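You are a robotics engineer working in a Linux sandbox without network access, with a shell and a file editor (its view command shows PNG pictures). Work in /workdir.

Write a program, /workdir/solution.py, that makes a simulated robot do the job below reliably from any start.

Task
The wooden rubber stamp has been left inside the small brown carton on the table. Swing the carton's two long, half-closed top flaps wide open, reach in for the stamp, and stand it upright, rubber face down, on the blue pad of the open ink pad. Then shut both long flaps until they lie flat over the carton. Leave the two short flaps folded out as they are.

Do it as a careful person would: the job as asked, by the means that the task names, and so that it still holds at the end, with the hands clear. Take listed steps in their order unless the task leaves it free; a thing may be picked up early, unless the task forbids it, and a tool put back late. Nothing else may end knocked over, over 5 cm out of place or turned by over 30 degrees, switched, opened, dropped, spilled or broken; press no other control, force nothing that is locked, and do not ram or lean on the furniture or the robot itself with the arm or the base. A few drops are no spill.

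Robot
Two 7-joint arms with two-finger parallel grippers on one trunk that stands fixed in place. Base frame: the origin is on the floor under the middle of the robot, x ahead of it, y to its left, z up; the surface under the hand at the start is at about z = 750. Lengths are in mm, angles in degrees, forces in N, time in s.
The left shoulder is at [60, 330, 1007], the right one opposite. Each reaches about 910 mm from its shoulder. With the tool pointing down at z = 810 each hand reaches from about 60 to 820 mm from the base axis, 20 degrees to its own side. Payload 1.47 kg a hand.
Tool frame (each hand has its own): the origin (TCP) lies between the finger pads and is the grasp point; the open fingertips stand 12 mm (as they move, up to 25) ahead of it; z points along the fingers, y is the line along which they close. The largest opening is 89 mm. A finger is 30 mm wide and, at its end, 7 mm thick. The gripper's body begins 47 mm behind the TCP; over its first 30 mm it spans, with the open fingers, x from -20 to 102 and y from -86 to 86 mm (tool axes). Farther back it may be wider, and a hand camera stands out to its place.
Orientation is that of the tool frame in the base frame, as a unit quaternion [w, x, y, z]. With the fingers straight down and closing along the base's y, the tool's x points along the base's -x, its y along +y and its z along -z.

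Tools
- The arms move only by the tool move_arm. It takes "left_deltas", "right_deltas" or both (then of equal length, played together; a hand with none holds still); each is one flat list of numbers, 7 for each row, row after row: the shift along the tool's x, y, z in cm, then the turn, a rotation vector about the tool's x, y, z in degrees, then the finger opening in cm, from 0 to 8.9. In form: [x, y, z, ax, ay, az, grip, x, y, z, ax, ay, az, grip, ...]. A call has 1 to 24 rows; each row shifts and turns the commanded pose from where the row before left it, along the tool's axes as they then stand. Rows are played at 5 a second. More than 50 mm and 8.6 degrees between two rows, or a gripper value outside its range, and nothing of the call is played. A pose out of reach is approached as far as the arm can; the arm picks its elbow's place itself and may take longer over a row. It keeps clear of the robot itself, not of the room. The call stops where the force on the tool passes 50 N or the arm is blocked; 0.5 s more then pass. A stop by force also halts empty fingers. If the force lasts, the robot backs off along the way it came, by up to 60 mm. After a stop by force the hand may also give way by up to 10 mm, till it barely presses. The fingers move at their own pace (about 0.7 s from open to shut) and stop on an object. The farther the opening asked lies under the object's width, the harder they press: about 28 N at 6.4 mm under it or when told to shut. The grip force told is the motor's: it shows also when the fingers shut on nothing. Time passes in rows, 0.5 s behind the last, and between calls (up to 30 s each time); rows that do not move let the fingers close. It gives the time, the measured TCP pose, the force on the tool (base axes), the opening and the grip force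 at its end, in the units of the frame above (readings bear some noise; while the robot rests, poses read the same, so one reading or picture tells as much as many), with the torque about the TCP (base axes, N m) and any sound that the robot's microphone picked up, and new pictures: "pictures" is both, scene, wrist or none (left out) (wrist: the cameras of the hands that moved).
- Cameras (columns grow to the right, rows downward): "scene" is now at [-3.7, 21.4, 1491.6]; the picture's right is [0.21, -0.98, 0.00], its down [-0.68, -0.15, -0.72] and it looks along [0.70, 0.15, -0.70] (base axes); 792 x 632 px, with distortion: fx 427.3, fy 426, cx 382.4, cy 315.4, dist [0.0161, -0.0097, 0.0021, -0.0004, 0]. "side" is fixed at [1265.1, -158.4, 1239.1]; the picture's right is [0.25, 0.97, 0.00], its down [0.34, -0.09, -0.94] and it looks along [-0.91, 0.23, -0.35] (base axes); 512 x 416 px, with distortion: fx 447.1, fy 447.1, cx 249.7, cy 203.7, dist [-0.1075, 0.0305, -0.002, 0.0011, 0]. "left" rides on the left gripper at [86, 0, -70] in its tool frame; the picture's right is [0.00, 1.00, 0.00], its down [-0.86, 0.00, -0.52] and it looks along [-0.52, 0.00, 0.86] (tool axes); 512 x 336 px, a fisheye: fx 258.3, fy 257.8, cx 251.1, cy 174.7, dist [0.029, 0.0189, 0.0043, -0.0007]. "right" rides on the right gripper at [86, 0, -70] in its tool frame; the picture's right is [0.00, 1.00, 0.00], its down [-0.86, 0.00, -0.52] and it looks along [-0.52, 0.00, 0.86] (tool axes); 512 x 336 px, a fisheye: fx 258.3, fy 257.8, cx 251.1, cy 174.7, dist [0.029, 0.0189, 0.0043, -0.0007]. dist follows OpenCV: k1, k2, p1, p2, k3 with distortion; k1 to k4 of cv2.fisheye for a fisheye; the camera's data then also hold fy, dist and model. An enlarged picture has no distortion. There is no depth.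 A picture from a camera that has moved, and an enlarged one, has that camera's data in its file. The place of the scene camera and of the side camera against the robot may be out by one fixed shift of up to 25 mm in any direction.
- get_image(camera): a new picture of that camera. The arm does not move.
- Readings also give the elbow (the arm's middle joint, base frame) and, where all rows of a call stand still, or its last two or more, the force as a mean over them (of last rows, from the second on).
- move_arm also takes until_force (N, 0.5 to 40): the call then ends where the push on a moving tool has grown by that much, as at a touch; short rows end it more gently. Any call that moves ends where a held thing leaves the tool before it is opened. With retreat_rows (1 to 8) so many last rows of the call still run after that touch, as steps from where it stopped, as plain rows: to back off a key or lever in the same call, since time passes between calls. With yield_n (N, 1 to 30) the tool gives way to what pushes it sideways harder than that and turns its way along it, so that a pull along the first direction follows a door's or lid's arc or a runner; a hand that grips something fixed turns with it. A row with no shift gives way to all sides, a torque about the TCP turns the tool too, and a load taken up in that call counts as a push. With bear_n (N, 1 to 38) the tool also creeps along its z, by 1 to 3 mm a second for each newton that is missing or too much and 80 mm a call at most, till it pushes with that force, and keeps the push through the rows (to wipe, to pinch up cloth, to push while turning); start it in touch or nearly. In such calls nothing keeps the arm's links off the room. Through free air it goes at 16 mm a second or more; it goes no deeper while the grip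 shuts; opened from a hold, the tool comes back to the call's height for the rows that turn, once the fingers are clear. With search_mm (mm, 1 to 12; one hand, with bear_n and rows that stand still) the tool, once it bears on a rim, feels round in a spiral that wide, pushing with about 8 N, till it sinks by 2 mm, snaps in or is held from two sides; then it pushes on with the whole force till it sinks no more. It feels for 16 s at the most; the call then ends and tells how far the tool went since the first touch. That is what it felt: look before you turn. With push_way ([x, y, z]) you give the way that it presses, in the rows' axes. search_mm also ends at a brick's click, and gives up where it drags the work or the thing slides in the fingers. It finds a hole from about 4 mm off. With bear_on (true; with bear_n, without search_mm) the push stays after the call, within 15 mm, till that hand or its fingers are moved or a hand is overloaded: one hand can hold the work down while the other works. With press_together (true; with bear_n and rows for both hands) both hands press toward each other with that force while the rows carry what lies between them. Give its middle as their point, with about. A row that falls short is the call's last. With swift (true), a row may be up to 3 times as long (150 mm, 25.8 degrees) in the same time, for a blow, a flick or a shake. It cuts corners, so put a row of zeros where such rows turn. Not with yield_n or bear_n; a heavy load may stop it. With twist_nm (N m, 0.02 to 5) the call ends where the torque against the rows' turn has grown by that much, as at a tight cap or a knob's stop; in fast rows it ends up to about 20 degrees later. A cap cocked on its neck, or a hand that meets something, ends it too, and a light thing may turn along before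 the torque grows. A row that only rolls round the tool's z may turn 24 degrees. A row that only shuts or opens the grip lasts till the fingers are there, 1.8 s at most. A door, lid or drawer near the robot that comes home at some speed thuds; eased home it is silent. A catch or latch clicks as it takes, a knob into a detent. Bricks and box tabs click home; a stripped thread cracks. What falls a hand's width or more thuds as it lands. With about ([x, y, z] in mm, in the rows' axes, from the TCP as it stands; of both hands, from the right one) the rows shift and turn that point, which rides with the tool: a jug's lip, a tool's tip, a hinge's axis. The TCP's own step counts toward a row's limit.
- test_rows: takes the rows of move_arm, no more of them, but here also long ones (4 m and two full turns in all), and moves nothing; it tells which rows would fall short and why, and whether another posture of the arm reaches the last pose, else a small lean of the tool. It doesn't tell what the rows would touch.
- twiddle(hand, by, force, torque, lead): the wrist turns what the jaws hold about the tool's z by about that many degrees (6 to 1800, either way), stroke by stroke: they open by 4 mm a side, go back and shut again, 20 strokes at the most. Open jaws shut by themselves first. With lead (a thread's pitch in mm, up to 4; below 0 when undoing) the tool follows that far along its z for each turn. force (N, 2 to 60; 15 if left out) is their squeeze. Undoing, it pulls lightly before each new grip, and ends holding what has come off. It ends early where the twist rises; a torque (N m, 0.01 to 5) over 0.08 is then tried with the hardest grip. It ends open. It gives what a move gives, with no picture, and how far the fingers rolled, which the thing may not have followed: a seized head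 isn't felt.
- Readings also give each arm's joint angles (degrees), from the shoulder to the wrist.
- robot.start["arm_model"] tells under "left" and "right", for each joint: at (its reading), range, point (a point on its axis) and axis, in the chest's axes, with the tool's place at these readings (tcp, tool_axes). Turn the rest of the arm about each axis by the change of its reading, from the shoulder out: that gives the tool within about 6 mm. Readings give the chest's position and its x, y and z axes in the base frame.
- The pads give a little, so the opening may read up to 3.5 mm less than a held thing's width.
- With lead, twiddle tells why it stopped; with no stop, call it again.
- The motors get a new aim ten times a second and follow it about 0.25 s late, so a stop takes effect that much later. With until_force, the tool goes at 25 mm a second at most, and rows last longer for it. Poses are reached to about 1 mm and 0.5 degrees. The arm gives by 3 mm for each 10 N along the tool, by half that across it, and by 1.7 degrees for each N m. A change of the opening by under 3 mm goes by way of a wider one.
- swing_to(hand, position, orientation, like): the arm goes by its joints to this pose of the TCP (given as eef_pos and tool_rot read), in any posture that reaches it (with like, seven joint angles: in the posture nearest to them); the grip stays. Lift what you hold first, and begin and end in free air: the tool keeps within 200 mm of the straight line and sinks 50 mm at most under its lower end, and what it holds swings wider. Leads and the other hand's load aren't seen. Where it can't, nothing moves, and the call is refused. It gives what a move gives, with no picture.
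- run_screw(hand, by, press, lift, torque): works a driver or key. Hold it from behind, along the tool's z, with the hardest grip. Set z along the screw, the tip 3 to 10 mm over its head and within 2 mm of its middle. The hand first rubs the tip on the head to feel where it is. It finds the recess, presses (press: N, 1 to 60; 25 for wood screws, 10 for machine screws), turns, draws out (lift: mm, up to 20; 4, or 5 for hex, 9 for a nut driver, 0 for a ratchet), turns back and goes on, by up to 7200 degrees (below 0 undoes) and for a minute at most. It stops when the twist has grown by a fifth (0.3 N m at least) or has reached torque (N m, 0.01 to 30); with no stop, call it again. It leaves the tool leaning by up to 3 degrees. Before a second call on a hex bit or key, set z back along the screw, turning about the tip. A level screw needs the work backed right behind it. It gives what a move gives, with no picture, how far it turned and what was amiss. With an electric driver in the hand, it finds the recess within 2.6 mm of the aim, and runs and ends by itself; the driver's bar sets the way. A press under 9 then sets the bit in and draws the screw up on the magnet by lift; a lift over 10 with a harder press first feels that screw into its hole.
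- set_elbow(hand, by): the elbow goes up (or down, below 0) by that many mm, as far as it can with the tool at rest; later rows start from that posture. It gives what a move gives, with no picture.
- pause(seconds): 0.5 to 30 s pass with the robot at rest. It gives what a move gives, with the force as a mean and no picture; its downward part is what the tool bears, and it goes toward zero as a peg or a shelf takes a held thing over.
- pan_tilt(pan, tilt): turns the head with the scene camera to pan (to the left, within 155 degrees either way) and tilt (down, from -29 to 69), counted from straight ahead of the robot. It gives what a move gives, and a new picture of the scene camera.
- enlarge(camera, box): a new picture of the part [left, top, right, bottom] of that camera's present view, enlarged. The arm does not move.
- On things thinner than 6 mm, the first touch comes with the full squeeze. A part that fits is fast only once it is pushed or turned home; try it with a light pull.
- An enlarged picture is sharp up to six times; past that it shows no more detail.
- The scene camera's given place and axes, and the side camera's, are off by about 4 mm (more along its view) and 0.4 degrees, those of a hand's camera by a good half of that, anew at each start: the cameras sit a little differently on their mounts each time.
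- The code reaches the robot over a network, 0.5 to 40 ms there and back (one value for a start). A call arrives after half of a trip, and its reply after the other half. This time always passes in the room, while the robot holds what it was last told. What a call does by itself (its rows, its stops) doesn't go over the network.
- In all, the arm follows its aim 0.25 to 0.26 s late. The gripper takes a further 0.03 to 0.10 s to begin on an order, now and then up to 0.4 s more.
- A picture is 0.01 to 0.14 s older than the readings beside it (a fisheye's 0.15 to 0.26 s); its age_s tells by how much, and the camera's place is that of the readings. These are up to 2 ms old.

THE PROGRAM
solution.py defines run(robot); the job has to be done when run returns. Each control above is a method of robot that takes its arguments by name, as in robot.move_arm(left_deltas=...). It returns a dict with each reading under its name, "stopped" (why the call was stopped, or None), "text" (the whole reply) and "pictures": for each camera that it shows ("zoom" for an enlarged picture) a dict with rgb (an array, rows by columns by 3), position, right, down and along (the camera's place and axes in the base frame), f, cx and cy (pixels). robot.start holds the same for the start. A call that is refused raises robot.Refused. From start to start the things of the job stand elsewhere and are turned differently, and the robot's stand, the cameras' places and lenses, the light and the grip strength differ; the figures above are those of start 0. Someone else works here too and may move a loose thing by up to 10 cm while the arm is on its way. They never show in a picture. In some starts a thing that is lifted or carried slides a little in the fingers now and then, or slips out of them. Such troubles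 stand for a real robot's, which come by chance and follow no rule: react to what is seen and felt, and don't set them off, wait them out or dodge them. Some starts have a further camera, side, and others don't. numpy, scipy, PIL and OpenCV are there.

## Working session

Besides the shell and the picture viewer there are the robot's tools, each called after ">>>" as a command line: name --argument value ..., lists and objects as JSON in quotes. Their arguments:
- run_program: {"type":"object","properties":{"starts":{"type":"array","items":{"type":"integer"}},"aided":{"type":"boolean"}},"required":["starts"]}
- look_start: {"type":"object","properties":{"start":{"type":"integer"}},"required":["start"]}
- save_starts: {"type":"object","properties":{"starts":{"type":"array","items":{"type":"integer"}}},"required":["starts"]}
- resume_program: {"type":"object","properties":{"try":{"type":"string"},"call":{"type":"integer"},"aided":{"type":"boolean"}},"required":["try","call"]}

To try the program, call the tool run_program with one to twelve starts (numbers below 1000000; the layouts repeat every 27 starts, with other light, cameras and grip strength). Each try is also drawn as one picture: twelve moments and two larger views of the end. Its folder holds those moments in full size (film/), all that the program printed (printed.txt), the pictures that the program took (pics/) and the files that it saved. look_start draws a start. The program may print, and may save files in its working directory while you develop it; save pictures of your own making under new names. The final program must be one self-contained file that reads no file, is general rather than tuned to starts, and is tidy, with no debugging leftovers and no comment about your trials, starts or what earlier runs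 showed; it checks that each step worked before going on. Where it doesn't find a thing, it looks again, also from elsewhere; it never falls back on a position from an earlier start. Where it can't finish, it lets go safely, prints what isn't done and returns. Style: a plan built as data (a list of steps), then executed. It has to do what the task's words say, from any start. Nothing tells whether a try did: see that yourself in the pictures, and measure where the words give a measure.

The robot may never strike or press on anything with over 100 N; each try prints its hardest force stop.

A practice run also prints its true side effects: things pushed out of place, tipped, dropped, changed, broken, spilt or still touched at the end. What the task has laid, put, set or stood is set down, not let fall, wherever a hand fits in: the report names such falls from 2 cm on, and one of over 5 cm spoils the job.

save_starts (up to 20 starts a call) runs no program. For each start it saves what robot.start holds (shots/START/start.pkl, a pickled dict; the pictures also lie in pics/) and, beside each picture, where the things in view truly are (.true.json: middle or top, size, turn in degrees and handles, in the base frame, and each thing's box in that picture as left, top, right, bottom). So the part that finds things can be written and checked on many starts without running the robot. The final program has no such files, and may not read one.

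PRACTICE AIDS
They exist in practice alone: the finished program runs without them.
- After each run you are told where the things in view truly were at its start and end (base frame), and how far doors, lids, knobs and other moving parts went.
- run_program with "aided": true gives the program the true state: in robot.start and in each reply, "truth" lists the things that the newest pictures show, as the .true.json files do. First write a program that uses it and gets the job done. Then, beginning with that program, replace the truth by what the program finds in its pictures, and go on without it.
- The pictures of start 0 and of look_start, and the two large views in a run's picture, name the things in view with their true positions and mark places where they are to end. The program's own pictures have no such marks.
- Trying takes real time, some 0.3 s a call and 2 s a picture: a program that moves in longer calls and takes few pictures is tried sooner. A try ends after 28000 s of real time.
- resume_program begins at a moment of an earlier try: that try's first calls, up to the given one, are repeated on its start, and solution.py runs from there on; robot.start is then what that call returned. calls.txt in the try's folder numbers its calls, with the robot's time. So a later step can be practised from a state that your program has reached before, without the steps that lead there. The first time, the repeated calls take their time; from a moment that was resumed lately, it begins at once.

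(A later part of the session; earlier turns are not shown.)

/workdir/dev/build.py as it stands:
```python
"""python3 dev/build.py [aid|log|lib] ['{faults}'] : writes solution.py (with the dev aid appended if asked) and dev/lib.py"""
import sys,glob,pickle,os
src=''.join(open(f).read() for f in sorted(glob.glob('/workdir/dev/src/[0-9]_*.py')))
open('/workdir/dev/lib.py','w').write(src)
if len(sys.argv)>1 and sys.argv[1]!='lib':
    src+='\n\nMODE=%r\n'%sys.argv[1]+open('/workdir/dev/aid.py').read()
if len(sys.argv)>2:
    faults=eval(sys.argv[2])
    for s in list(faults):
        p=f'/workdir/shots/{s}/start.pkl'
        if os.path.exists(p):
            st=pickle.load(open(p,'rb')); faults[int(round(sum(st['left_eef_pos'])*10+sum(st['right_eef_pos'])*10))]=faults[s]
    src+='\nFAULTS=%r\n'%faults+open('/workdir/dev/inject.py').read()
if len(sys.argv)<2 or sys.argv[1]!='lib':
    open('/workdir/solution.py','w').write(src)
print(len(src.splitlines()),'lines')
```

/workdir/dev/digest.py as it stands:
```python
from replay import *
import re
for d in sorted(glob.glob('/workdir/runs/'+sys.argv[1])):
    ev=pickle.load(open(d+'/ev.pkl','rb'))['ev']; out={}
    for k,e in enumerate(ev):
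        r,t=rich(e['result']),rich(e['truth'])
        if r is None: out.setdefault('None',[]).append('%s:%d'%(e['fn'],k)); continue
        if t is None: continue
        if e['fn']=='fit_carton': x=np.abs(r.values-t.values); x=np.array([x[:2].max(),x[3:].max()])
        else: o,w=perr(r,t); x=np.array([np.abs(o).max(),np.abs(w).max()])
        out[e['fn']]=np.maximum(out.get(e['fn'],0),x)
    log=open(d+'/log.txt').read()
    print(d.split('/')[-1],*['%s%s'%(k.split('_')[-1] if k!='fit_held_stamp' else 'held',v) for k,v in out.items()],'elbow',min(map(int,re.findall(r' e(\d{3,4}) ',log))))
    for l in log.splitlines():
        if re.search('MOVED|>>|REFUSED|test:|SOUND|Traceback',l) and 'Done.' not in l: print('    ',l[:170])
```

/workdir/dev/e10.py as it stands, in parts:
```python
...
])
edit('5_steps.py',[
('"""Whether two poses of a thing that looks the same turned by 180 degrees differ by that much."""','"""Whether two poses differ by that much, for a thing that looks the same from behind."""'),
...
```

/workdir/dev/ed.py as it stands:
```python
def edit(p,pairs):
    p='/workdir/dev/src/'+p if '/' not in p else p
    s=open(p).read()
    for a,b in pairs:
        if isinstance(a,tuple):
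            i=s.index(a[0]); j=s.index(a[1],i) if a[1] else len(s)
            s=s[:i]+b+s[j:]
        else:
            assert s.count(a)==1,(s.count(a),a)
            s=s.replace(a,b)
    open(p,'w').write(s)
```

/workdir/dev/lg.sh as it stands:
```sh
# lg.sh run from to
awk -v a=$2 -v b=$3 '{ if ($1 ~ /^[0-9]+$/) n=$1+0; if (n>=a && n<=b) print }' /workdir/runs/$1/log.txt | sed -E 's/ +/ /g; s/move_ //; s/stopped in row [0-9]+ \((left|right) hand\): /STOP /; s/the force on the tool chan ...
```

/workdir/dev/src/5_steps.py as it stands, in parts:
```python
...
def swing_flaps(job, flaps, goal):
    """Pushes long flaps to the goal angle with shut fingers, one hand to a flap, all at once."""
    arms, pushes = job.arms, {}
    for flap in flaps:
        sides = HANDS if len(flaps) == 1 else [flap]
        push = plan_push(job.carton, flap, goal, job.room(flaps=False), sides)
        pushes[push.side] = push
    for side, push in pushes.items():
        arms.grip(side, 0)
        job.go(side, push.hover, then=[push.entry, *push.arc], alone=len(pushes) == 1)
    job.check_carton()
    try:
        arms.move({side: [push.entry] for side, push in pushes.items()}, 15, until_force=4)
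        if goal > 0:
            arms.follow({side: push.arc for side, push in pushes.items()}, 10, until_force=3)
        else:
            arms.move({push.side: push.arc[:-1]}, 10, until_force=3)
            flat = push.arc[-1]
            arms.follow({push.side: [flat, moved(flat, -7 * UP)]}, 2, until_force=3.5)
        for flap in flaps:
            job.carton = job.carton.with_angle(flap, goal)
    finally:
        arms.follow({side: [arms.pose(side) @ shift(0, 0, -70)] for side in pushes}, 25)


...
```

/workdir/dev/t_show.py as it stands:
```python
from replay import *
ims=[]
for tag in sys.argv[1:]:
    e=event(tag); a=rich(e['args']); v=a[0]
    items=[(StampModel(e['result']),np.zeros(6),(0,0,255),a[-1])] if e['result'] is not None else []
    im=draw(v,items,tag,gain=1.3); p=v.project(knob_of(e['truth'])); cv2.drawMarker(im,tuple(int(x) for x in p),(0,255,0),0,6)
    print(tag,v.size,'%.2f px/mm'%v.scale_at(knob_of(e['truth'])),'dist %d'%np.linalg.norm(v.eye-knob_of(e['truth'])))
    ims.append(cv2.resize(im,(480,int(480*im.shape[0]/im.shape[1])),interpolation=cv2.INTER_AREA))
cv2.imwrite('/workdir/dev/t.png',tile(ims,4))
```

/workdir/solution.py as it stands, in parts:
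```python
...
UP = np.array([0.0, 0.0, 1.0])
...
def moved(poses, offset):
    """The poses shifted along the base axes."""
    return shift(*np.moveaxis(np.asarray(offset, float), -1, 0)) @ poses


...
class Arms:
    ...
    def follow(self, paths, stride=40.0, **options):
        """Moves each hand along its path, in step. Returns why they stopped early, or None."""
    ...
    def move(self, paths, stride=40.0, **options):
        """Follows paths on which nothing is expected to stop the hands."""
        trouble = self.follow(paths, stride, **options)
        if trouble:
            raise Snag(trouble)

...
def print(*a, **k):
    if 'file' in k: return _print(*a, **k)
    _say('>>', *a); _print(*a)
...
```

>>> run_program --starts '[3,7,14,18,19,22]' --aided true

```text
start 3: the program ran to its end; ended at 469 s after 238 calls; force stops 0; side effects: none; picture: runs/023_start3/film.png
truly, at the start (base frame, mm): small carton front flap middle [650.0, -99.0, 911.0], turned to 42.0 degrees (shut 0.0, open 170.0); small carton back flap middle [650.0, 19.0, 911.0], turned to 42.0 degrees (shut 0.0, open 170.0); rubber stamp middle [650.0, -40.0, 790.0], turned -90.0 degrees; ink pad top [736.0, 177.0, 764.0], turned 116.0 degrees; small carton left flap middle [485.0, -40.0, 880.0], turned to 170.0 degrees (shut 0.0, open 170.0); wire nippers middle [420.0, 285.0, 754.0], turned -94.0 degrees
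truly, at the end (base frame, mm): small carton front flap middle [650.0, -86.0, 882.0], turned to -0.0 degrees (shut 0.0, open 170.0); small carton back flap middle [650.0, 6.0, 882.0], turned to -0.0 degrees (shut 0.0, open 170.0); rubber stamp middle [746.0, 188.0, 800.0], turned -80.0 degrees; ink pad top [746.0, 185.0, 764.0], turned 110.0 degrees; small carton left flap middle [485.0, -40.0, 880.0], turned to 170.0 degrees (shut 0.0, open 170.0); ink pad middle [712.0, 173.0, 758.0], turned 110.0 degrees; small carton right flap middle [815.0, -40.0, 880.0], turned to 170.0 degrees (shut 0.0, open 170.0); small carton middle [650.0, -40.0, 815.0], turned 0.0 degrees; duster middle [818.0, 403.0, 754.0]; wire nippers middle [707.0, -305.0, 754.0], turned 180.0 degrees; blue nipper grip middle [454.0, 280.0, 754.0], turned to 22.0 degrees (shut 22.0, open 0.0); red nipper grip middle [704.0, -339.0, 754.0], turned to 22.0 degrees (shut 22.0, open 0.0); wire nippers middle [420.0, 285.0, 754.0], turned -94.0 degrees; notebook middle [456.0, 511.0, 909.0], turned -86.0 degrees; top blue notebook cover middle [456.0, 513.0, 912.0], turned to -0.0 degrees (shut 0.0, open 178.0); notebook middle [453.0, 507.0, 903.0], turned -87.0 degrees
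truly, parts that move: small carton front flap turns from 0 (shut) to 170 (open) degrees: 42 at the start, -0 to 165.2 on the way, -0 at the end; small carton back flap turns from 0 (shut) to 170 (open) degrees: 42 at the start, -0 to 169.5 on the way, -0 at the end; small carton left flap turns from 0 (shut) to 170 (open) degrees: 170 at the start, 170 to 170 on the way, 170 at the end; top blue notebook cover turns from 0 (shut) to 178 (open) degrees: -0 at the start, -0 to -0 on the way, -0 at the end; small carton right flap turns from 0 (shut) to 170 (open) degrees: 170 at the start, 170 to 170 on the way, 170 at the end; blue nipper grip turns from 22 (shut) to 0 (open) degrees: 22 at the start, 22 to 22 on the way, 22 at the end; red nipper grip turns from 22 (shut) to 0 (open) degrees: 22 at the start, 22 to 22 on the way, 22 at the end; top pink notebook cover turns from 0 (shut) to 178 (open) degrees: -0 at the start, -0 to -0 on the way, -0 at the end
stand the stamp on the ink pad: injected drop
Done.

start 7: the program ran to its end; ended at 383 s after 218 calls; force stops 0; side effects: none; picture: runs/023_start7/film.png
truly, at the start (base frame, mm): small carton front flap middle [650.0, -149.0, 911.0], turned to 42.0 degrees (shut 0.0, open 170.0); small carton back flap middle [650.0, -31.0, 911.0], turned to 42.0 degrees (shut 0.0, open 170.0); rubber stamp middle [650.0, -90.0, 790.0], turned -90.0 degrees; ink pad top [602.0, 154.0, 764.0], turned 73.0 degrees; small carton left flap middle [485.0, -90.0, 880.0], turned to 170.0 degrees (shut 0.0, open 170.0); wire nippers middle [420.0, 235.0, 754.0], turned -94.0 degrees; blue nipper grip middle [453.0, 230.0, 754.0], turned to 22.0 degrees (shut 22.0, open 0.0); ink pad middle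 [567.0, 165.0, 758.0], turned 73.0 degrees; notebook middle [451.0, 450.0, 890.0], turned -86.0 degrees; notebook middle [453.0, 457.0, 903.0], turned -87.0 degrees; notebook middle [448.0, 455.0, 896.0], turned -86.0 degrees; notebook middle [456.0, 461.0, 909.0], turned -86.0 degrees; top blue notebook cover middle [456.0, 463.0, 912.0], turned to -0.0 degrees (shut 0.0, open 178.0); notebook middle [451.0, 448.0, 883.0], turned -85.0 degrees; notebook middle [452.0, 445.0, 877.0], turned -85.0 degrees; notebook middle [453.0, 444.0, 870.0], turned -86.0 degrees
truly, at the end (base frame, mm): small carton front flap middle [650.0, -136.0, 882.0], turned to -0.0 degrees (shut 0.0, open 170.0); small carton back flap middle [650.0, -44.0, 882.0], turned to -0.0 degrees (shut 0.0, open 170.0); rubber stamp middle [605.0, 151.0, 800.0], turned 69.0 degrees; ink pad top [601.0, 154.0, 764.0], turned 73.0 degrees; small carton left flap middle [485.0, -90.0, 880.0], turned to 170.0 degrees (shut 0.0, open 170.0); ink pad middle [567.0, 165.0, 758.0], turned 73.0 degrees; blue nipper grip middle [453.0, 230.0, 754.0], turned to 22.0 degrees (shut 22.0, open 0.0); wire nippers middle [420.0, 235.0, 754.0], turned -94.0 degrees; small carton middle [650.0, -90.0, 815.0], turned 0.0 degrees; notebook middle [456.0, 461.0, 909.0], turned -86.0 degrees; top blue notebook cover middle [456.0, 463.0, 912.0], turned to -0.0 degrees (shut 0.0, open 178.0); notebook middle [453.0, 457.0, 903.0], turned -87.0 degrees; notebook middle [451.0, 450.0, 890.0], turned -86.0 degrees; notebook middle [452.0, 445.0, 877.0], turned -85.0 degrees; notebook middle [451.0, 448.0, 883.0], turned -85.0 degrees; notebook middle [448.0, 455.0, 896.0], turned -86.0 degrees
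truly, parts that move: small carton front flap turns from 0 (shut) to 170 (open) degrees: 42 at the start, -0 to 168.1 on the way, -0 at the end; small carton back flap turns from 0 (shut) to 170 (open) degrees: 42 at the start, -0 to 170 on the way, -0 at the end; small carton left flap turns from 0 (shut) to 170 (open) degrees: 170 at the start, 170 to 170 on the way, 170 at the end; blue nipper grip turns from 22 (shut) to 0 (open) degrees: 22 at the start, 22 to 22 on the way, 22 at the end; top blue notebook cover turns from 0 (shut) to 178 (open) degrees: -0 at the start, -0 to -0 on the way, -0 at the end; small carton right flap turns from 0 (shut) to 170 (open) degrees: 170 at the start, 170 to 170 on the way, 170 at the end; red nipper grip turns from 22 (shut) to 0 (open) degrees: 22 at the start, 22 to 22 on the way, 22 at the end; top pink notebook cover turns from 0 (shut) to 178 (open) degrees: -0 at the start, -0 to -0 on the way, -0 at the end
stand the stamp on the ink pad: injected drop
stand the stamp on the ink pad: the ink pad has moved
Done.

start 14: the program ran to its end; ended at 368 s after 212 calls; force stops 0; side effects: offcut on the floor; offcut was pushed out of place; offcut was pushed out of place; offcut was pushed out of place; stamp was dropped, not set down; rubber stamp was let fall 17 cm into its place; picture: runs/023_start14/film.png
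truly, at the start (base frame, mm): small carton front flap middle [650.0, -149.0, 911.0], turned to 42.0 degrees (shut 0.0, open 170.0); small carton back flap middle [650.0, -31.0, 911.0], turned to 42.0 degrees (shut 0.0, open 170.0); rubber stamp middle [650.0, -90.0, 790.0], turned -90.0 degrees; ink pad top [576.0, 206.0, 764.0], turned -23.0 degrees; small carton left flap middle [485.0, -90.0, 880.0], turned to 170.0 degrees (shut 0.0, open 170.0); wire nippers middle [420.0, 235.0, 754.0], turned -94.0 degrees; blue nipper grip middle [454.0, 230.0, 754.0], turned to 22.0 degrees (shut 22.0, open 0.0); small carton middle [650.0, -90.0, 815.0], turned 0.0 degrees; top blue notebook cover middle [456.0, 463.0, 912.0], turned to -0.0 degrees (shut 0.0, open 178.0); notebook middle [456.0, 461.0, 909.0], turned -86.0 degrees; notebook middle [453.0, 457.0, 903.0], turned -87.0 degrees; notebook middle [448.0, 455.0, 896.0], turned -86.0 degrees; notebook middle [451.0, 450.0, 890.0], turned -86.0 degrees; notebook middle [451.0, 448.0, 883.0], turned -85.0 degrees; notebook middle [452.0, 445.0, 877.0], turned -85.0 degrees
truly, at the end (base frame, mm): small carton front flap middle [650.0, -139.0, 882.0], turned to -0.0 degrees (shut 0.0, open 170.0); small carton back flap middle [650.0, -47.0, 882.0], turned to -0.0 degrees (shut 0.0, open 170.0); rubber stamp middle [576.0, 203.0, 800.0], turned 161.0 degrees; ink pad top [577.0, 206.0, 764.0], turned -22.0 degrees; small carton left flap middle [485.0, -93.0, 880.0], turned to 170.0 degrees (shut 0.0, open 170.0); ink pad middle [591.0, 239.0, 758.0], turned -22.0 degrees; notebook middle [456.0, 461.0, 909.0], turned -86.0 degrees; top blue notebook cover middle [456.0, 463.0, 912.0], turned to -0.0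 degrees (shut 0.0, open 178.0); notebook middle [453.0, 457.0, 903.0], turned -87.0 degrees; notebook middle [451.0, 450.0, 890.0], turned -86.0 degrees; notebook middle [448.0, 455.0, 896.0], turned -86.0 degrees; notebook middle [451.0, 448.0, 883.0], turned -85.0 degrees; notebook middle [452.0, 445.0, 877.0], turned -85.0 degrees; blue nipper grip middle [458.0, 245.0, 754.0], turned to 22.0 degrees (shut 22.0, open 0.0); notebook middle [453.0, 444.0, 870.0], turned -86.0 degrees; notebook middle [451.0, 440.0, 864.0], turned -86.0 degrees
truly, parts that move: small carton front flap turns from 0 (shut) to 170 (open) degrees: 42 at the start, -0 to 166 on the way, -0 at the end; small carton back flap turns from 0 (shut) to 170 (open) degrees: 42 at the start, -0 to 166 on the way, -0 at the end; small carton left flap turns from 0 (shut) to 170 (open) degrees: 170 at the start, 170 to 170 on the way, 170 at the end; blue nipper grip turns from 22 (shut) to 0 (open) degrees: 22 at the start, 22 to 22 on the way, 22 at the end; top blue notebook cover turns from 0 (shut) to 178 (open) degrees: -0 at the start, -0 to -0 on the way, -0 at the end; small carton right flap turns from 0 (shut) to 170 (open) degrees: 170 at the start, 170 to 170 on the way, 170 at the end; red nipper grip turns from 22 (shut) to 0 (open) degrees: 22 at the start, 22 to 22 on the way, 22 at the end; top pink notebook cover turns from 0 (shut) to 178 (open) degrees: -0 at the start, -0 to -0 on the way, -0 at the end
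stand the stamp on the ink pad: injected drop
stand the stamp on the ink pad: the stamp has moved
stand the stamp on the ink pad: the stamp has slipped out
Done.

start 18: the program ran to its end; ended at 421 s after 226 calls; force stops 0; side effects: none; picture: runs/023_start18/film.png
truly, at the start (base frame, mm): small carton front flap middle [600.0, -199.0, 911.0], turned to 42.0 degrees (shut 0.0, open 170.0); small carton back flap middle [600.0, -81.0, 911.0], turned to 42.0 degrees (shut 0.0, open 170.0); rubber stamp middle [600.0, -140.0, 790.0], turned -90.0 degrees; ink pad top [475.0, 106.0, 764.0], turned -122.0 degrees; small carton left flap middle [435.0, -140.0, 880.0], turned to 170.0 degrees (shut 0.0, open 170.0); wire nippers middle [370.0, 185.0, 754.0], turned -94.0 degrees; ink pad middle [506.0, 87.0, 758.0], turned -122.0 degrees; top blue notebook cover middle [406.0, 413.0, 912.0], turned to -0.0 degrees (shut 0.0, open 178.0); blue nipper grip middle [404.0, 180.0, 754.0], turned to 22.0 degrees (shut 22.0, open 0.0); notebook middle [406.0, 411.0, 909.0], turned -86.0 degrees; notebook middle [403.0, 407.0, 903.0], turned -87.0 degrees; notebook middle [398.0, 405.0, 896.0], turned -86.0 degrees; notebook middle [401.0, 400.0, 890.0], turned -86.0 degrees; notebook middle [401.0, 398.0, 883.0], turned -85.0 degrees; notebook middle [402.0, 395.0, 877.0], turned -85.0 degrees; notebook middle [403.0, 394.0, 870.0], turned -86.0 degrees
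truly, at the end (base frame, mm): small carton front flap middle [600.0, -185.0, 882.0], turned to -0.0 degrees (shut 0.0, open 170.0); small carton back flap middle [600.0, -93.0, 882.0], turned to -0.0 degrees (shut 0.0, open 170.0); rubber stamp middle [474.0, 110.0, 800.0], turned 58.0 degrees; ink pad top [475.0, 106.0, 764.0], turned -122.0 degrees; small carton left flap middle [436.0, -139.0, 880.0], turned to 170.0 degrees (shut 0.0, open 170.0); ink pad middle [505.0, 87.0, 758.0], turned -122.0 degrees; blue nipper grip middle [404.0, 180.0, 754.0], turned to 22.0 degrees (shut 22.0, open 0.0); wire nippers middle [370.0, 185.0, 754.0], turned -94.0 degrees; notebook middle [406.0, 411.0, 909.0], turned -86.0 degrees; notebook middle [403.0, 407.0, 903.0], turned -87.0 degrees; top blue notebook cover middle [406.0, 413.0, 912.0], turned to -0.0 degrees (shut 0.0, open 178.0); notebook middle [401.0, 400.0, 890.0], turned -86.0 degrees; notebook middle [401.0, 398.0, 883.0], turned -85.0 degrees; notebook middle [398.0, 405.0, 896.0], turned -86.0 degrees; notebook middle [402.0, 395.0, 877.0], turned -85.0 degrees; notebook middle [403.0, 394.0, 870.0], turned -86.0 degrees
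truly, parts that move: small carton front flap turns from 0 (shut) to 170 (open) degrees: 42 at the start, -0 to 166.3 on the way, -0 at the end; small carton back flap turns from 0 (shut) to 170 (open) degrees: 42 at the start, -0 to 167 on the way, -0 at the end; small carton left flap turns from 0 (shut) to 170 (open) degrees: 170 at the start, 170 to 170 on the way, 170 at the end; top blue notebook cover turns from 0 (shut) to 178 (open) degrees: -0 at the start, -0 to -0 on the way, -0 at the end; blue nipper grip turns from 22 (shut) to 0 (open) degrees: 22 at the start, 22 to 22 on the way, 22 at the end; small carton right flap turns from 0 (shut) to 170 (open) degrees: 170 at the start, 170 to 170 on the way, 170 at the end; red nipper grip turns from 22 (shut) to 0 (open) degrees: 22 at the start, 22 to 22 on the way, 22 at the end; top pink notebook cover turns from 0 (shut) to 178 (open) degrees: -0 at the start, -0 to -0 on the way, -0 at the end
stand the stamp on the ink pad: injected drop
Done.

start 19: the program ran to its end; ended at 402 s after 216 calls; force stops 0; side effects: stamp was dropped, not set down; picture: runs/023_start19/film.png
truly, at the start (base frame, mm): small carton front flap middle [650.0, -199.0, 911.0], turned to 42.0 degrees (shut 0.0, open 170.0); small carton back flap middle [650.0, -81.0, 911.0], turned to 42.0 degrees (shut 0.0, open 170.0); rubber stamp middle [650.0, -140.0, 790.0], turned -90.0 degrees; ink pad top [601.0, 321.0, 764.0], turned -152.0 degrees; small carton left flap middle [485.0, -140.0, 880.0], turned to 170.0 degrees (shut 0.0, open 170.0); top blue notebook cover middle [456.0, 413.0, 912.0], turned to -0.0 degrees (shut 0.0, open 178.0); notebook middle [456.0, 411.0, 909.0],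 turned -86.0 degrees; notebook middle [453.0, 407.0, 903.0], turned -87.0 degrees; notebook middle [448.0, 405.0, 896.0], turned -86.0 degrees; notebook middle [451.0, 400.0, 890.0], turned -86.0 degrees; notebook middle [451.0, 398.0, 883.0], turned -85.0 degrees; wire nippers middle [420.0, 185.0, 754.0], turned -94.0 degrees; notebook middle [452.0, 395.0, 877.0], turned -85.0 degrees; notebook middle [453.0, 394.0, 870.0], turned -86.0 degrees; blue nipper grip middle [454.0, 180.0, 754.0], turned to 22.0 degrees (shut 22.0, open 0.0); notebook middle [451.0, 390.0, 864.0], turned -86.0 degrees
truly, at the end (base frame, mm): small carton front flap middle [649.0, -184.0, 882.0], turned to -0.0 degrees (shut 0.0, open 170.0); small carton back flap middle [650.0, -92.0, 882.0], turned to -0.0 degrees (shut 0.0, open 170.0); rubber stamp middle [603.0, 319.0, 800.0], turned -154.0 degrees; ink pad top [601.0, 321.0, 764.0], turned -151.0 degrees; top blue notebook cover middle [456.0, 413.0, 912.0], turned to -0.0 degrees (shut 0.0, open 178.0); notebook middle [456.0, 411.0, 909.0], turned -86.0 degrees; notebook middle [453.0, 407.0, 903.0], turned -87.0 degrees; notebook middle [448.0, 405.0, 896.0], turned -86.0 degrees; notebook middle [451.0, 400.0, 890.0], turned -86.0 degrees; notebook middle [451.0, 398.0, 883.0], turned -85.0 degrees; notebook middle [452.0, 395.0, 877.0], turned -85.0 degrees; notebook middle [453.0, 394.0, 870.0], turned -86.0 degrees; notebook middle [451.0, 390.0, 864.0], turned -86.0 degrees; notebook middle [453.0, 389.0, 857.0], turned -85.0 degrees; notebook middle [450.0, 384.0, 851.0], turned -85.0 degrees; notebook middle [451.0, 384.0, 844.0], turned -86.0 degrees
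truly, parts that move: small carton front flap turns from 0 (shut) to 170 (open) degrees: 42 at the start, -0 to 165.4 on the way, -0 at the end; small carton back flap turns from 0 (shut) to 170 (open) degrees: 42 at the start, -0 to 166.2 on the way, -0 at the end; small carton left flap turns from 0 (shut) to 170 (open) degrees: 170 at the start, 170 to 170 on the way, 170 at the end; top blue notebook cover turns from 0 (shut) to 178 (open) degrees: -0 at the start, -0 to -0 on the way, -0 at the end; blue nipper grip turns from 22 (shut) to 0 (open) degrees: 22 at the start, 22 to 22 on the way, 22 at the end; small carton right flap turns from 0 (shut) to 170 (open) degrees: 170 at the start, 170 to 170 on the way, 170 at the end; red nipper grip turns from 22 (shut) to 0 (open) degrees: 22 at the start, 22 to 22 on the way, 22 at the end; top pink notebook cover turns from 0 (shut) to 178 (open) degrees: -0 at the start, -0 to -0 on the way, -0 at the end
stand the stamp on the ink pad: injected drop
stand the stamp on the ink pad: injected drop
Done.

start 22: the program ran to its end; ended at 374 s after 195 calls; force stops 0; side effects: none; picture: runs/023_start22/film.png
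truly, at the start (base frame, mm): small carton front flap middle [600.0, -149.0, 911.0], turned to 42.0 degrees (shut 0.0, open 170.0); small carton back flap middle [600.0, -31.0, 911.0], turned to 42.0 degrees (shut 0.0, open 170.0); rubber stamp middle [600.0, -90.0, 790.0], turned -90.0 degrees; ink pad top [556.0, 187.0, 764.0], turned 178.0 degrees; small carton left flap middle [435.0, -90.0, 880.0], turned to 170.0 degrees (shut 0.0, open 170.0); small carton middle [600.0, -90.0, 815.0], turned 0.0 degrees; wire nippers middle [657.0, -355.0, 754.0], turned 180.0 degrees; red nipper grip middle [654.0, -389.0, 754.0], turned to 22.0 degrees (shut 22.0, open 0.0)
truly, at the end (base frame, mm): small carton front flap middle [599.0, -135.0, 882.0], turned to -0.0 degrees (shut 0.0, open 170.0); small carton back flap middle [599.0, -43.0, 882.0], turned to -0.0 degrees (shut 0.0, open 170.0); rubber stamp middle [555.0, 188.0, 800.0], turned -3.0 degrees; ink pad top [557.0, 187.0, 764.0], turned 178.0 degrees; small carton left flap middle [435.0, -89.0, 880.0], turned to 170.0 degrees (shut 0.0, open 170.0); ink pad middle [556.0, 151.0, 758.0], turned 178.0 degrees; blue nipper grip middle [404.0, 230.0, 754.0], turned to 22.0 degrees (shut 22.0, open 0.0); notebook middle [406.0, 461.0, 909.0], turned -86.0 degrees; top blue notebook cover middle [406.0, 463.0, 912.0], turned to -0.0 degrees (shut 0.0, open 178.0); notebook middle [403.0, 457.0, 903.0], turned -87.0 degrees; notebook middle [401.0, 450.0, 890.0], turned -86.0 degrees; notebook middle [398.0, 455.0, 896.0], turned -86.0 degrees; notebook middle [401.0, 448.0, 883.0], turned -85.0 degrees; notebook middle [402.0, 445.0, 877.0], turned -85.0 degrees; notebook middle [403.0, 444.0, 870.0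], turned -86.0 degrees; notebook middle [401.0, 440.0, 864.0], turned -86.0 degrees
truly, parts that move: small carton front flap turns from 0 (shut) to 170 (open) degrees: 42 at the start, -0 to 165.8 on the way, -0 at the end; small carton back flap turns from 0 (shut) to 170 (open) degrees: 42 at the start, -0 to 166.1 on the way, -0 at the end; small carton left flap turns from 0 (shut) to 170 (open) degrees: 170 at the start, 170 to 170 on the way, 170 at the end; red nipper grip turns from 22 (shut) to 0 (open) degrees: 22 at the start, 22 to 22 on the way, 22 at the end; top blue notebook cover turns from 0 (shut) to 178 (open) degrees: -0 at the start, -0 to -0 on the way, -0 at the end; small carton right flap turns from 0 (shut) to 170 (open) degrees: 170 at the start, 170 to 170 on the way, 170 at the end; blue nipper grip turns from 22 (shut) to 0 (open) degrees: 22 at the start, 22 to 22 on the way, 22 at the end; top pink notebook cover turns from 0 (shut) to 178 (open) degrees: -0 at the start, -0 to -0 on the way, -0 at the end
stand the stamp on the ink pad: injected drop
Done.
```

```bash
cd /workdir/dev; export OMP_NUM_THREADS=1 OPENBLAS_NUM_THREADS=1; python3 digest.py '023*' | grep -v "MOVED rubber" | cut -c1-140; bash lg.sh 023_start14 70 175 125 | sed -E 's/ J \[[^]]*\]//'
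```

```text
023_start14 carton[3.3 3. ] pad[5.6 2.6] stamp[244.6  76.6] stamp[13.9  2.9] None['track_stamp:17'] held[9.9 5. ] elbow 1165
     >> stand the stamp on the ink pad: injected drop
     >> stand the stamp on the ink pad: the stamp has moved
     >> stand the stamp on the ink pad: the stamp has slipped out
023_start18 carton[3.2 2. ] pad[2.8 0.7] stamp[2.3 1.8] stamp[2.9 1.8] held[2.5 1.7] None['fit_pad:19'] elbow 1108
     >> stand the stamp on the ink pad: injected drop
023_start19 carton[3.5 4. ] pad[5.8 1.4] stamp[3.6 2. ] stamp[3.3 1.9] None['fit_pad:16', 'fit_pad:26'] held[3.3 2.8] elbow 1146
     >> stand the stamp on the ink pad: injected drop
     >> stand the stamp on the ink pad: injected drop
023_start22 carton[3. 3.] pad[4.5 1. ] stamp[38.2 87.2] stamp[3.8 3.9] held[5.3 5.6] elbow 1171
     >> stand the stamp on the ink pad: injected drop
023_start3 carton[4.  4.3] pad[6.6 1.4] stamp[140.7  90.1] stamp[4.2 2. ] held[3.9 7.2] elbow 1189
     >> stand the stamp on the ink pad: injected drop
       MOVED ink padT [740.0, 181.0, 764.0] [743.0, 184.0, 764.0] 113.0 None since 134
023_start7 carton[3.5 2.9] pad[6.2 3.7] stamp[24.4 14. ] stamp[ 1.9 10. ] held[3.4 5.3] None['fit_pad:22'] elbow 1148
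     >> stand the stamp on the ink pad: injected drop
     >> stand the stamp on the ink pad: the ink pad has moved
 70 111s r [649 -94 814] h0 t29 w47.5 F0.7 e1231 knob[-1.5 -1.6 4. ] ax[ 50. 0. -87.] tilt 0
 71 112s r [649 -94 814] h0 t29 w30.3 F1.4 e1231 knob[-0.9 0.3 3.3] ax[ 50. 5. -87.] tilt 1
 72 114s r [642 -91 966] h0 t30 w30.3 F0.9 e1278 knob[-0.8 0.2 3.4] ax[ 50. 5. -87.] tilt 2
 74 117s l [ 553 478 1099] h-2 t32 w88.9 F0.5 e1306 
 75 120s r [570 204 997] h68 t29 w30.3 F0.6 e1206 knob[-1.6 -0.2 3.5] ax[ 50. 0. -87.] tilt 1
 76 121s r [570 202 996] h68 t29 w60.1 F1.5 e1207 heard: thud
 77 123s r [571 203 996] h68 t29 w0.0 F0.2 e1208 heard: thud
INJECT drop at [571 203 996] h68 t29
>> stand the stamp on the ink pad: injected drop
 79 126s r [ 554 -250 1096] h3 t32 w0.0 F1.0 e1300 
 80 128s r [ 554 -249 1096] h2 t32 w88.8 F0.6 e1300 
 82 131s l [534 202 952] h0 t31 w88.9 F0.8 e1303 
 find_stamp 11 err [ 199.6 -173.5 -13.2] [ 70.3 -61.9 65.2] q0.21 2.7s
 85 136s l [ 583 203 1020] h0 t19 w88.9 F1.3 e1301 
 find_stamp 12 err [244.6 -94.7 22.6] [-76.6 -46.3 58.6] q0.20 2.6s
 88 141s l [ 555 63 1097] h-2 t32 w88.9 F0.8 e1303 
 fit_carton 13 err (([ 0.3, -1.5, 0.3, -2. , 0. ]), ([650., -92., 0., 166., 166.])) 1.9s
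 92 145s l [ 501 300 1095] h0 t31 w88.9 F0.3 e1285 
 94 147s r [ 504 -300 1094] h0 t31 w88.8 F0.5 e1282 
 98 149s l [ 442 311 1017] h0 t19 w88.9 F0.6 e1277 
 find_stamp 14 err [-4.2 -0.1 1.8] [-1.9 0.5 0. ] q0.40 2.5s
 fit_pad 15 err [-5.6 0.6 0. ] [ 0. 0. -0.] 0.3s
 101 160s l [440 304 934] h-15 t39 w88.9 F0.5 e1270 
 102 161s l [440 304 935] h-15 t39 w48.2 F0.6 e1270 
 track_stamp 16 err [-5.9 1.6 1.8] [-1.9 1. 0. ] 0.4s
 104 167s l [438 307 828] h-15 t39 w48.2 F0.9 e1249 
 track_stamp 17 err None 2.2s
 106 171s l [437 307 934] h-14 t38 w48.2 F0.4 e1272 
>> stand the stamp on the ink pad: the stamp has moved
 108 174s l [450 293 950] h-29 t5 w48.2 F1.3 e1302 
 109 175s l [450 293 950] h-29 t5 w88.8 F0.7 e1302 
 find_stamp 18 err [-4.9 1.6 1.8] [-1.9 0.1 0.1] q0.42 2.4s
 fit_pad 19 err [-2.5 1.2 0. ] [ 0. 0. -0.5] 0.3s
 112 187s l [437 307 934] h-16 t39 w88.8 F0.4 e1272 
 113 188s l [437 307 935] h-16 t39 w48.4 F0.9 e1273 
 track_stamp 20 err [-5.9 1.4 1.8] [-1.9 0.9 0. ] 0.4s
 115 193s l [438 309 829] h-13 t38 w48.4 F0.7 e1249 
 track_stamp 21 err [-13.9 -0.3 1.8] [-1.9 -2.9 0.2] 0.7s
 117 197s l [430 310 783] h-13 t38 w48.2 F0.4 e1238 knob[17.9 -0.2 7.3] ax[ 75. -0. -67.] tilt 89
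 118 198s l [430 309 784] h-16 t38 w28.9 F4.0 e1239 knob[19.3 0.3 6.3] ax[ 78. 5. -63.] tilt 88
 119 200s l [438 308 880] h-11 t38 w0.0 F0.7 e1261 STOP the held thing left the tool; the commande
>> stand the stamp on the ink pad: the stamp has slipped out
 121 203s l [ 452 310 1014] h0 t18 w0.0 F1.2 e1286 
 122 205s l [ 452 310 1014] h0 t18 w88.7 F0.6 e1286 
 find_stamp 22 err [-3.8 -0.8 -1. ] [ 1. 0.4 -0. ] q0.39 2.6s
 fit_pad 23 err [-3. -0.8 0. ] [ 0. 0. -0.8] 0.3s
 125 216s l [445 300 934] h-28 t28 w88.7 F1.2 e1288 
 126 217s l [445 300 935] h-28 t28 w48.0 F0.3 e1288 
 track_stamp 24 err [-5.3 2.3 -1. ] [ 1. 1.4 -0. ] 0.7s
 128 223s l [446 301 830] h-26 t29 w48.0 F1.0 e1269 
 track_stamp 25 err [-8.3 2.4 -1. ] [ 1. -0.6 0. ] 0.4s
 130 226s l [441 303 784] h-25 t28 w48.0 F1.3 e1260 knob[13.4 -2.4 13.6] ax[ 85. -0. -52.] tilt 8
 131 227s l [441 303 785] h-25 t28 w30.1 F3.1 e1259 knob[12.3 0. 11.6] ax[ 85. 2. -53.] tilt 87
 132 229s l [445 302 934] h-27 t29 w30.1 F1.6 e1288 knob[12.7 -0.4 11.9] ax[ 85. 3. -53.] tilt 88
 134 234s l [579 224 976] h-112 t60 w30.1 F0.5 e1226 knob[12.7 -0.2 11.6] ax[ 84. 1. -54.] tilt 
 135 239s l [578 223 873] h-112 t60 w30.1 F0.5 e1192 knob[12.8 0.1 11.8] ax[ 86. 10. -50.] tilt 
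 fit_held_stamp 26 err [-2. 4.2 -9.9] [-2.6 -5. 1.3] 1.6s
 fit_pad 27 err [-2.6 4.7 0. ] [ 0. 0. -2.6] 0.4s
 137 243s l [578 221 844] h-111 t62 w30.1 F0.4 e1177 knob[12.1 -0.1 11.7] ax[ 84. 5. -54.] tilt 
 138 246s l [578 221 817] h-111 t62 w30.1 F0.5 e1165 STOP force
 139 247s l [578 221 817] h-111 t62 w51.5 F0.4 e1165 knob[10.4 -4.7 13.9] ax[ 89. 1. -46.] tilt 
 140 250s l [578 223 978] h-112 t60 w51.5 F0.2 e1223 
 141 253s l [ 290 103 1196] h-112 t60 w51.5 F0.5 e1279 
 142 256s swing l [ 497 300 1108] h0 t30 w51.5 F0.8 e1284 
 144 258s l [540 226 981] h-29 t31 w51.5 F0.9 e1301 
 145 259s l [540 226 981] h-29 t31 w88.5 F0.6 e1301 
 find_stamp 28 err [-4.8 0.3 0. ] [0. 0. 0.5] q0.39 3.1s
 fit_pad 29 err [-4.1 0.4 0. ] [ 0. 0. -1.] 0.3s
== shut both long flaps
 148 265s l [ 554 62 1098] h-2 t32 w88.5 F0.8 e1305 
 150 267s r [ 554 -249 1097] h2 t32 w88.8 F0.8 e1296 
 fit_carton 30 err (([ 1. , 0.1, 0.3, -3. , 1. ]), ([650., -92., 0., 166., 166.])) 1.7s
 153 272s r [ 554 -249 1097] h2 t32 w0.0 F0.7 e1299 
 155 275s r [ 622 -340 914] h75 t55 w0.0 F0.5 e1245 
 156 277s l [ 554 63 1098] h-2 t32 w0.0 F1.0 e1305 
 158 280s l [619 154 920] h-74 t55 w0.0 F0.6 e1267 
 fit_carton 31 err (([ 1.7, 2.1, 0.1, -3. , 1. ]), ([650., -92., 0., 166., 166.])) 1.6s
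 161 285s l [636 98 880] h-74 t54 w0.0 F1.8 e1242 
 162 293s l [635 -5 971] h-74 t55 w0.0 F0.5 e1258 
 163 294s l [ 619 51 1012] h-74 t55 w0.0 F0.8 e1278 
 165 297s l [ 553 66 1096] h-2 t32 w0.0 F0.7 e1303 
 166 299s l [ 553 66 1096] h-2 t32 w88.9 F1.1 e1303 
 168 302s r [ 553 -248 1096] h3 t33 w0.0 F1.0 e1298 
 169 304s r [ 554 -248 1096] h3 t33 w88.8 F1.2 e1298 
 fit_carton 32 err (([ 1.2, -0.4, -0.1, 0.7, -0.3]), ([649. , -93. , 0. , 69.3, 68.3])) 2.0s
 172 308s r [ 554 -248 1096] h3 t33 w0.2 F0.6 e1298 
 174 310s l [ 551 168 1097] h-2 t32 w88.9 F0.7 e1300 
```

```bash
cd /workdir/dev; bash lg.sh 023_start19 69 175 160 | sed -E 's/ J \[[^]]*\]//' | grep -E "INJECT|find_stamp|STOP|heard|MOVED|>>|held|w5[0-9]"
```

```text
 72 116s l [ 647 -130 995] h-7 t50 w60.5 F0.5 e1230 heard: thud
INJECT drop at [ 647 -130 995] h-7 t50
>> stand the stamp on the ink pad: injected drop
 find_stamp 11 err [-0.9 -3.3 0. ] [0. 0. 0.] q0.39 4.0s
 90 151s l [625 91 993] h52 t30 w60.2 F0.3 e1252 heard: thud
INJECT drop at [625 91 993] h52 t30
>> stand the stamp on the ink pad: injected drop
 find_stamp 15 err [ 3.2 -2.4 -1. ] [-1. -2. -0.] q0.46 2.7s
 find_stamp 20 err [ 0.6 -2.9 -1. ] [-1. -0.8 -0. ] q0.47 2.3s
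 fit_held_stamp 24 err [ 0.7 -0.4 -2.2] [-2.8 0.3 -0.5] 1.6s
 137 267s r [371 63 779] h60 t1 w30.1 F0.3 e1257 STOP force
 138 268s r [371 63 779] h60 t1 w51.8 F0.5 e1257 knob[-0.2 -0.1 13.3] ax[-96. -28. -7.] tilt 89
 139 271s r [370 61 934] h60 t0 w51.8 F0.7 e1291 
 141 274s r [ 553 -293 1098] h2 t32 w51.8 F0.8 e1300 
 find_stamp 25 err [-0.5 -2.7 1.8] [ 1.9 -0.1 -0. ] q0.41 2.4s
 fit_held_stamp 30 err [-1.6 -0.6 -3.3] [-0.3 -1.5 0.9] 1.5s
 165 326s l [609 304 826] h-65 t30 w30.8 F0.6 e1199 STOP force
 166 327s l [609 304 826] h-65 t30 w51.9 F0.8 e1199 knob[-10.7 -1.5 13. ] ax[-51. 1. -86.] tilt 0
 167 329s l [609 304 980] h-60 t30 w51.9 F0.9 e1228 
 169 332s l [604 317 983] h-29 t18 w51.9 F2.0 e1298 
 find_stamp 32 err [ 0.2 -3.6 0. ] [ 0. 0. -0.3] q0.36 2.2s
```

```bash
cd /workdir/dev; export OMP_NUM_THREADS=1 OPENBLAS_NUM_THREADS=1; python3 t_show.py 023_start14:14 023_start14:20 023_start14:21 023_start14:25 023_start14:26 023_start14:17 023_start14:28 023_start14:9
```

```text
023_start14:14 [512 512] 1.51 px/mm dist 351
023_start14:20 [512 512] 3.09 px/mm dist 201
023_start14:21 [512 512] 3.49 px/mm dist 126
023_start14:25 [512 512] 3.41 px/mm dist 137Traceback (most recent call last):
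  File "/workdir/dev/t_show.py", line 6, in <module>
    im=draw(v,items,tag,gain=1.3); p=v.project(knob_of(e['truth'])); cv2.drawMarker(im,tuple(int(x) for x in p),(0,255,0),0,6)
  File "/workdir/dev/replay.py", line 22, in draw
    im=(view.picture['rgb'][...,::-1]*gain).clip(0,255).astype(np.uint8).copy()
        ^^^^^^^^^^^^
AttributeError: 'list' object has no attribute 'picture'
```

View /workdir/dev/t.png

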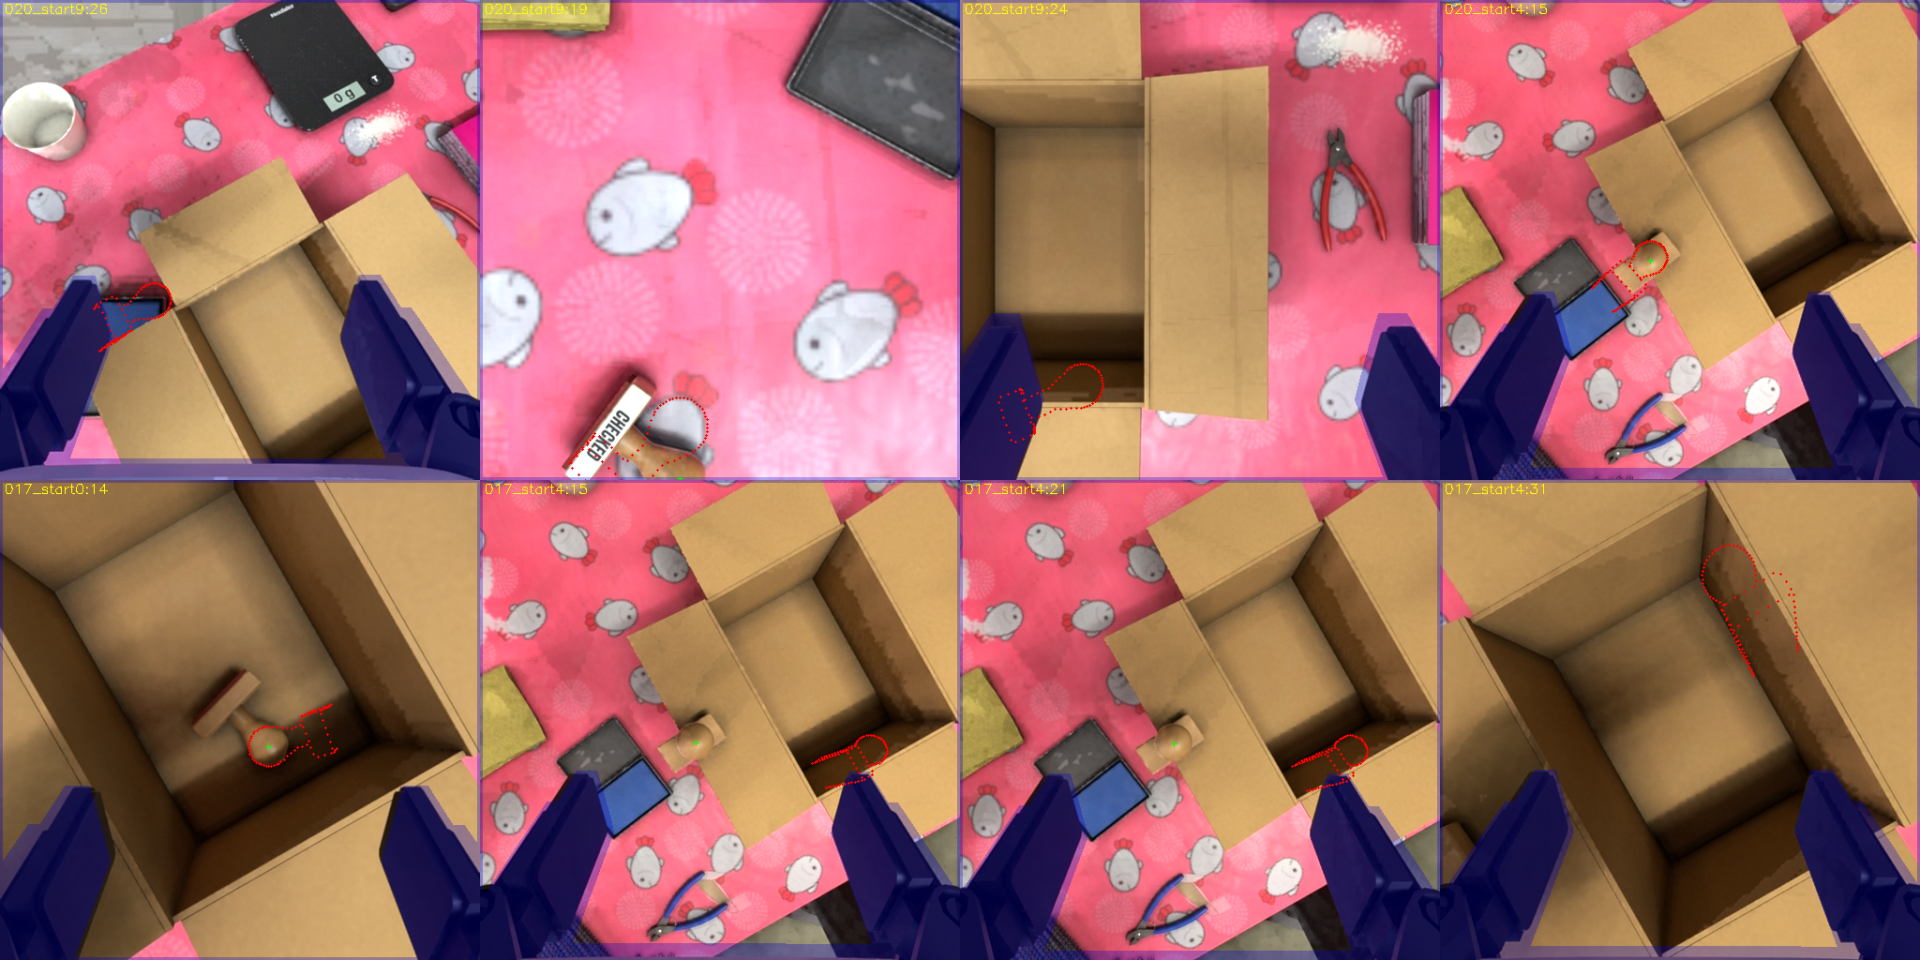

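```bash
cd /workdir/dev; export OMP_NUM_THREADS=1 OPENBLAS_NUM_THREADS=1; python3 t_show.py 023_start14:14 023_start14:20 023_start14:21 023_start14:25
```

```text
023_start14:14 [512 512] 1.51 px/mm dist 351
023_start14:20 [512 512] 3.09 px/mm dist 201
023_start14:21 [512 512] 3.49 px/mm dist 126
023_start14:25 [512 512] 3.41 px/mm dist 137
```

View /workdir/dev/t.png

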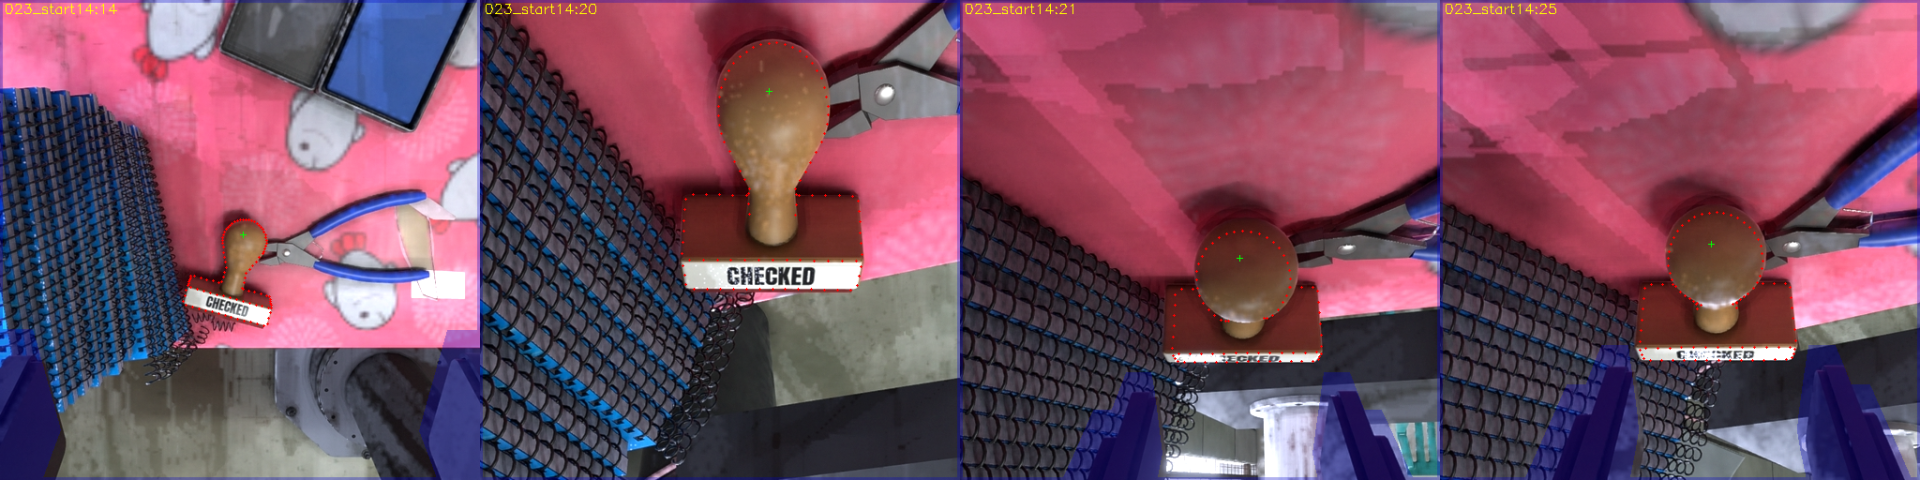

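```bash
cd /workdir/dev; export OMP_NUM_THREADS=1 OPENBLAS_NUM_THREADS=1; python3 - <<'E'
from ed import edit
edit('5_steps.py',[('''            arms.move({push.side: push.arc[:-1]}, 10, until_force=3)
            flat = push.arc[-1]
            arms.follow({push.side: [flat, moved(flat, -7 * UP)]}, 2, until_force=3.5)
''','''            arms.move({side: push.arc[:-1] for side, push in pushes.items()}, 10, until_force=3)
            arms.follow({side: [push.arc[-1], moved(push.arc[-1], -7 * UP)]
                         for side, push in pushes.items()}, 2, until_force=3.5)
''')])
E
python3 build.py; cd ..; python3 -c "import solution"; awk 'length>100' solution.py; grep -nE "open\(|pickle|truth|_say|INJECT|trial of|start [0-9]" solution.py; md5sum solution.py; python3 -c "
import random; random.seed(7)
L=[15,16,9,8,20,25,21,17,6,12,23,26,0,1,2,3,4,5,7,10,11,13,14,18,19,22,24]
print([27*random.randrange(100,37000)+l for l in L])"
```

```text
1761 lines
67e674b727cd2405581df94fca461caa  solution.py
[575709, 269638, 701334, 88136, 130889, 950938, 169257, 649772, 105333, 900597, 382613, 69065, 154764, 770014, 742637, 126309, 428548, 163193, 977758, 753877, 107282, 221764, 397724, 112176, 704611, 90445, 393900]
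```

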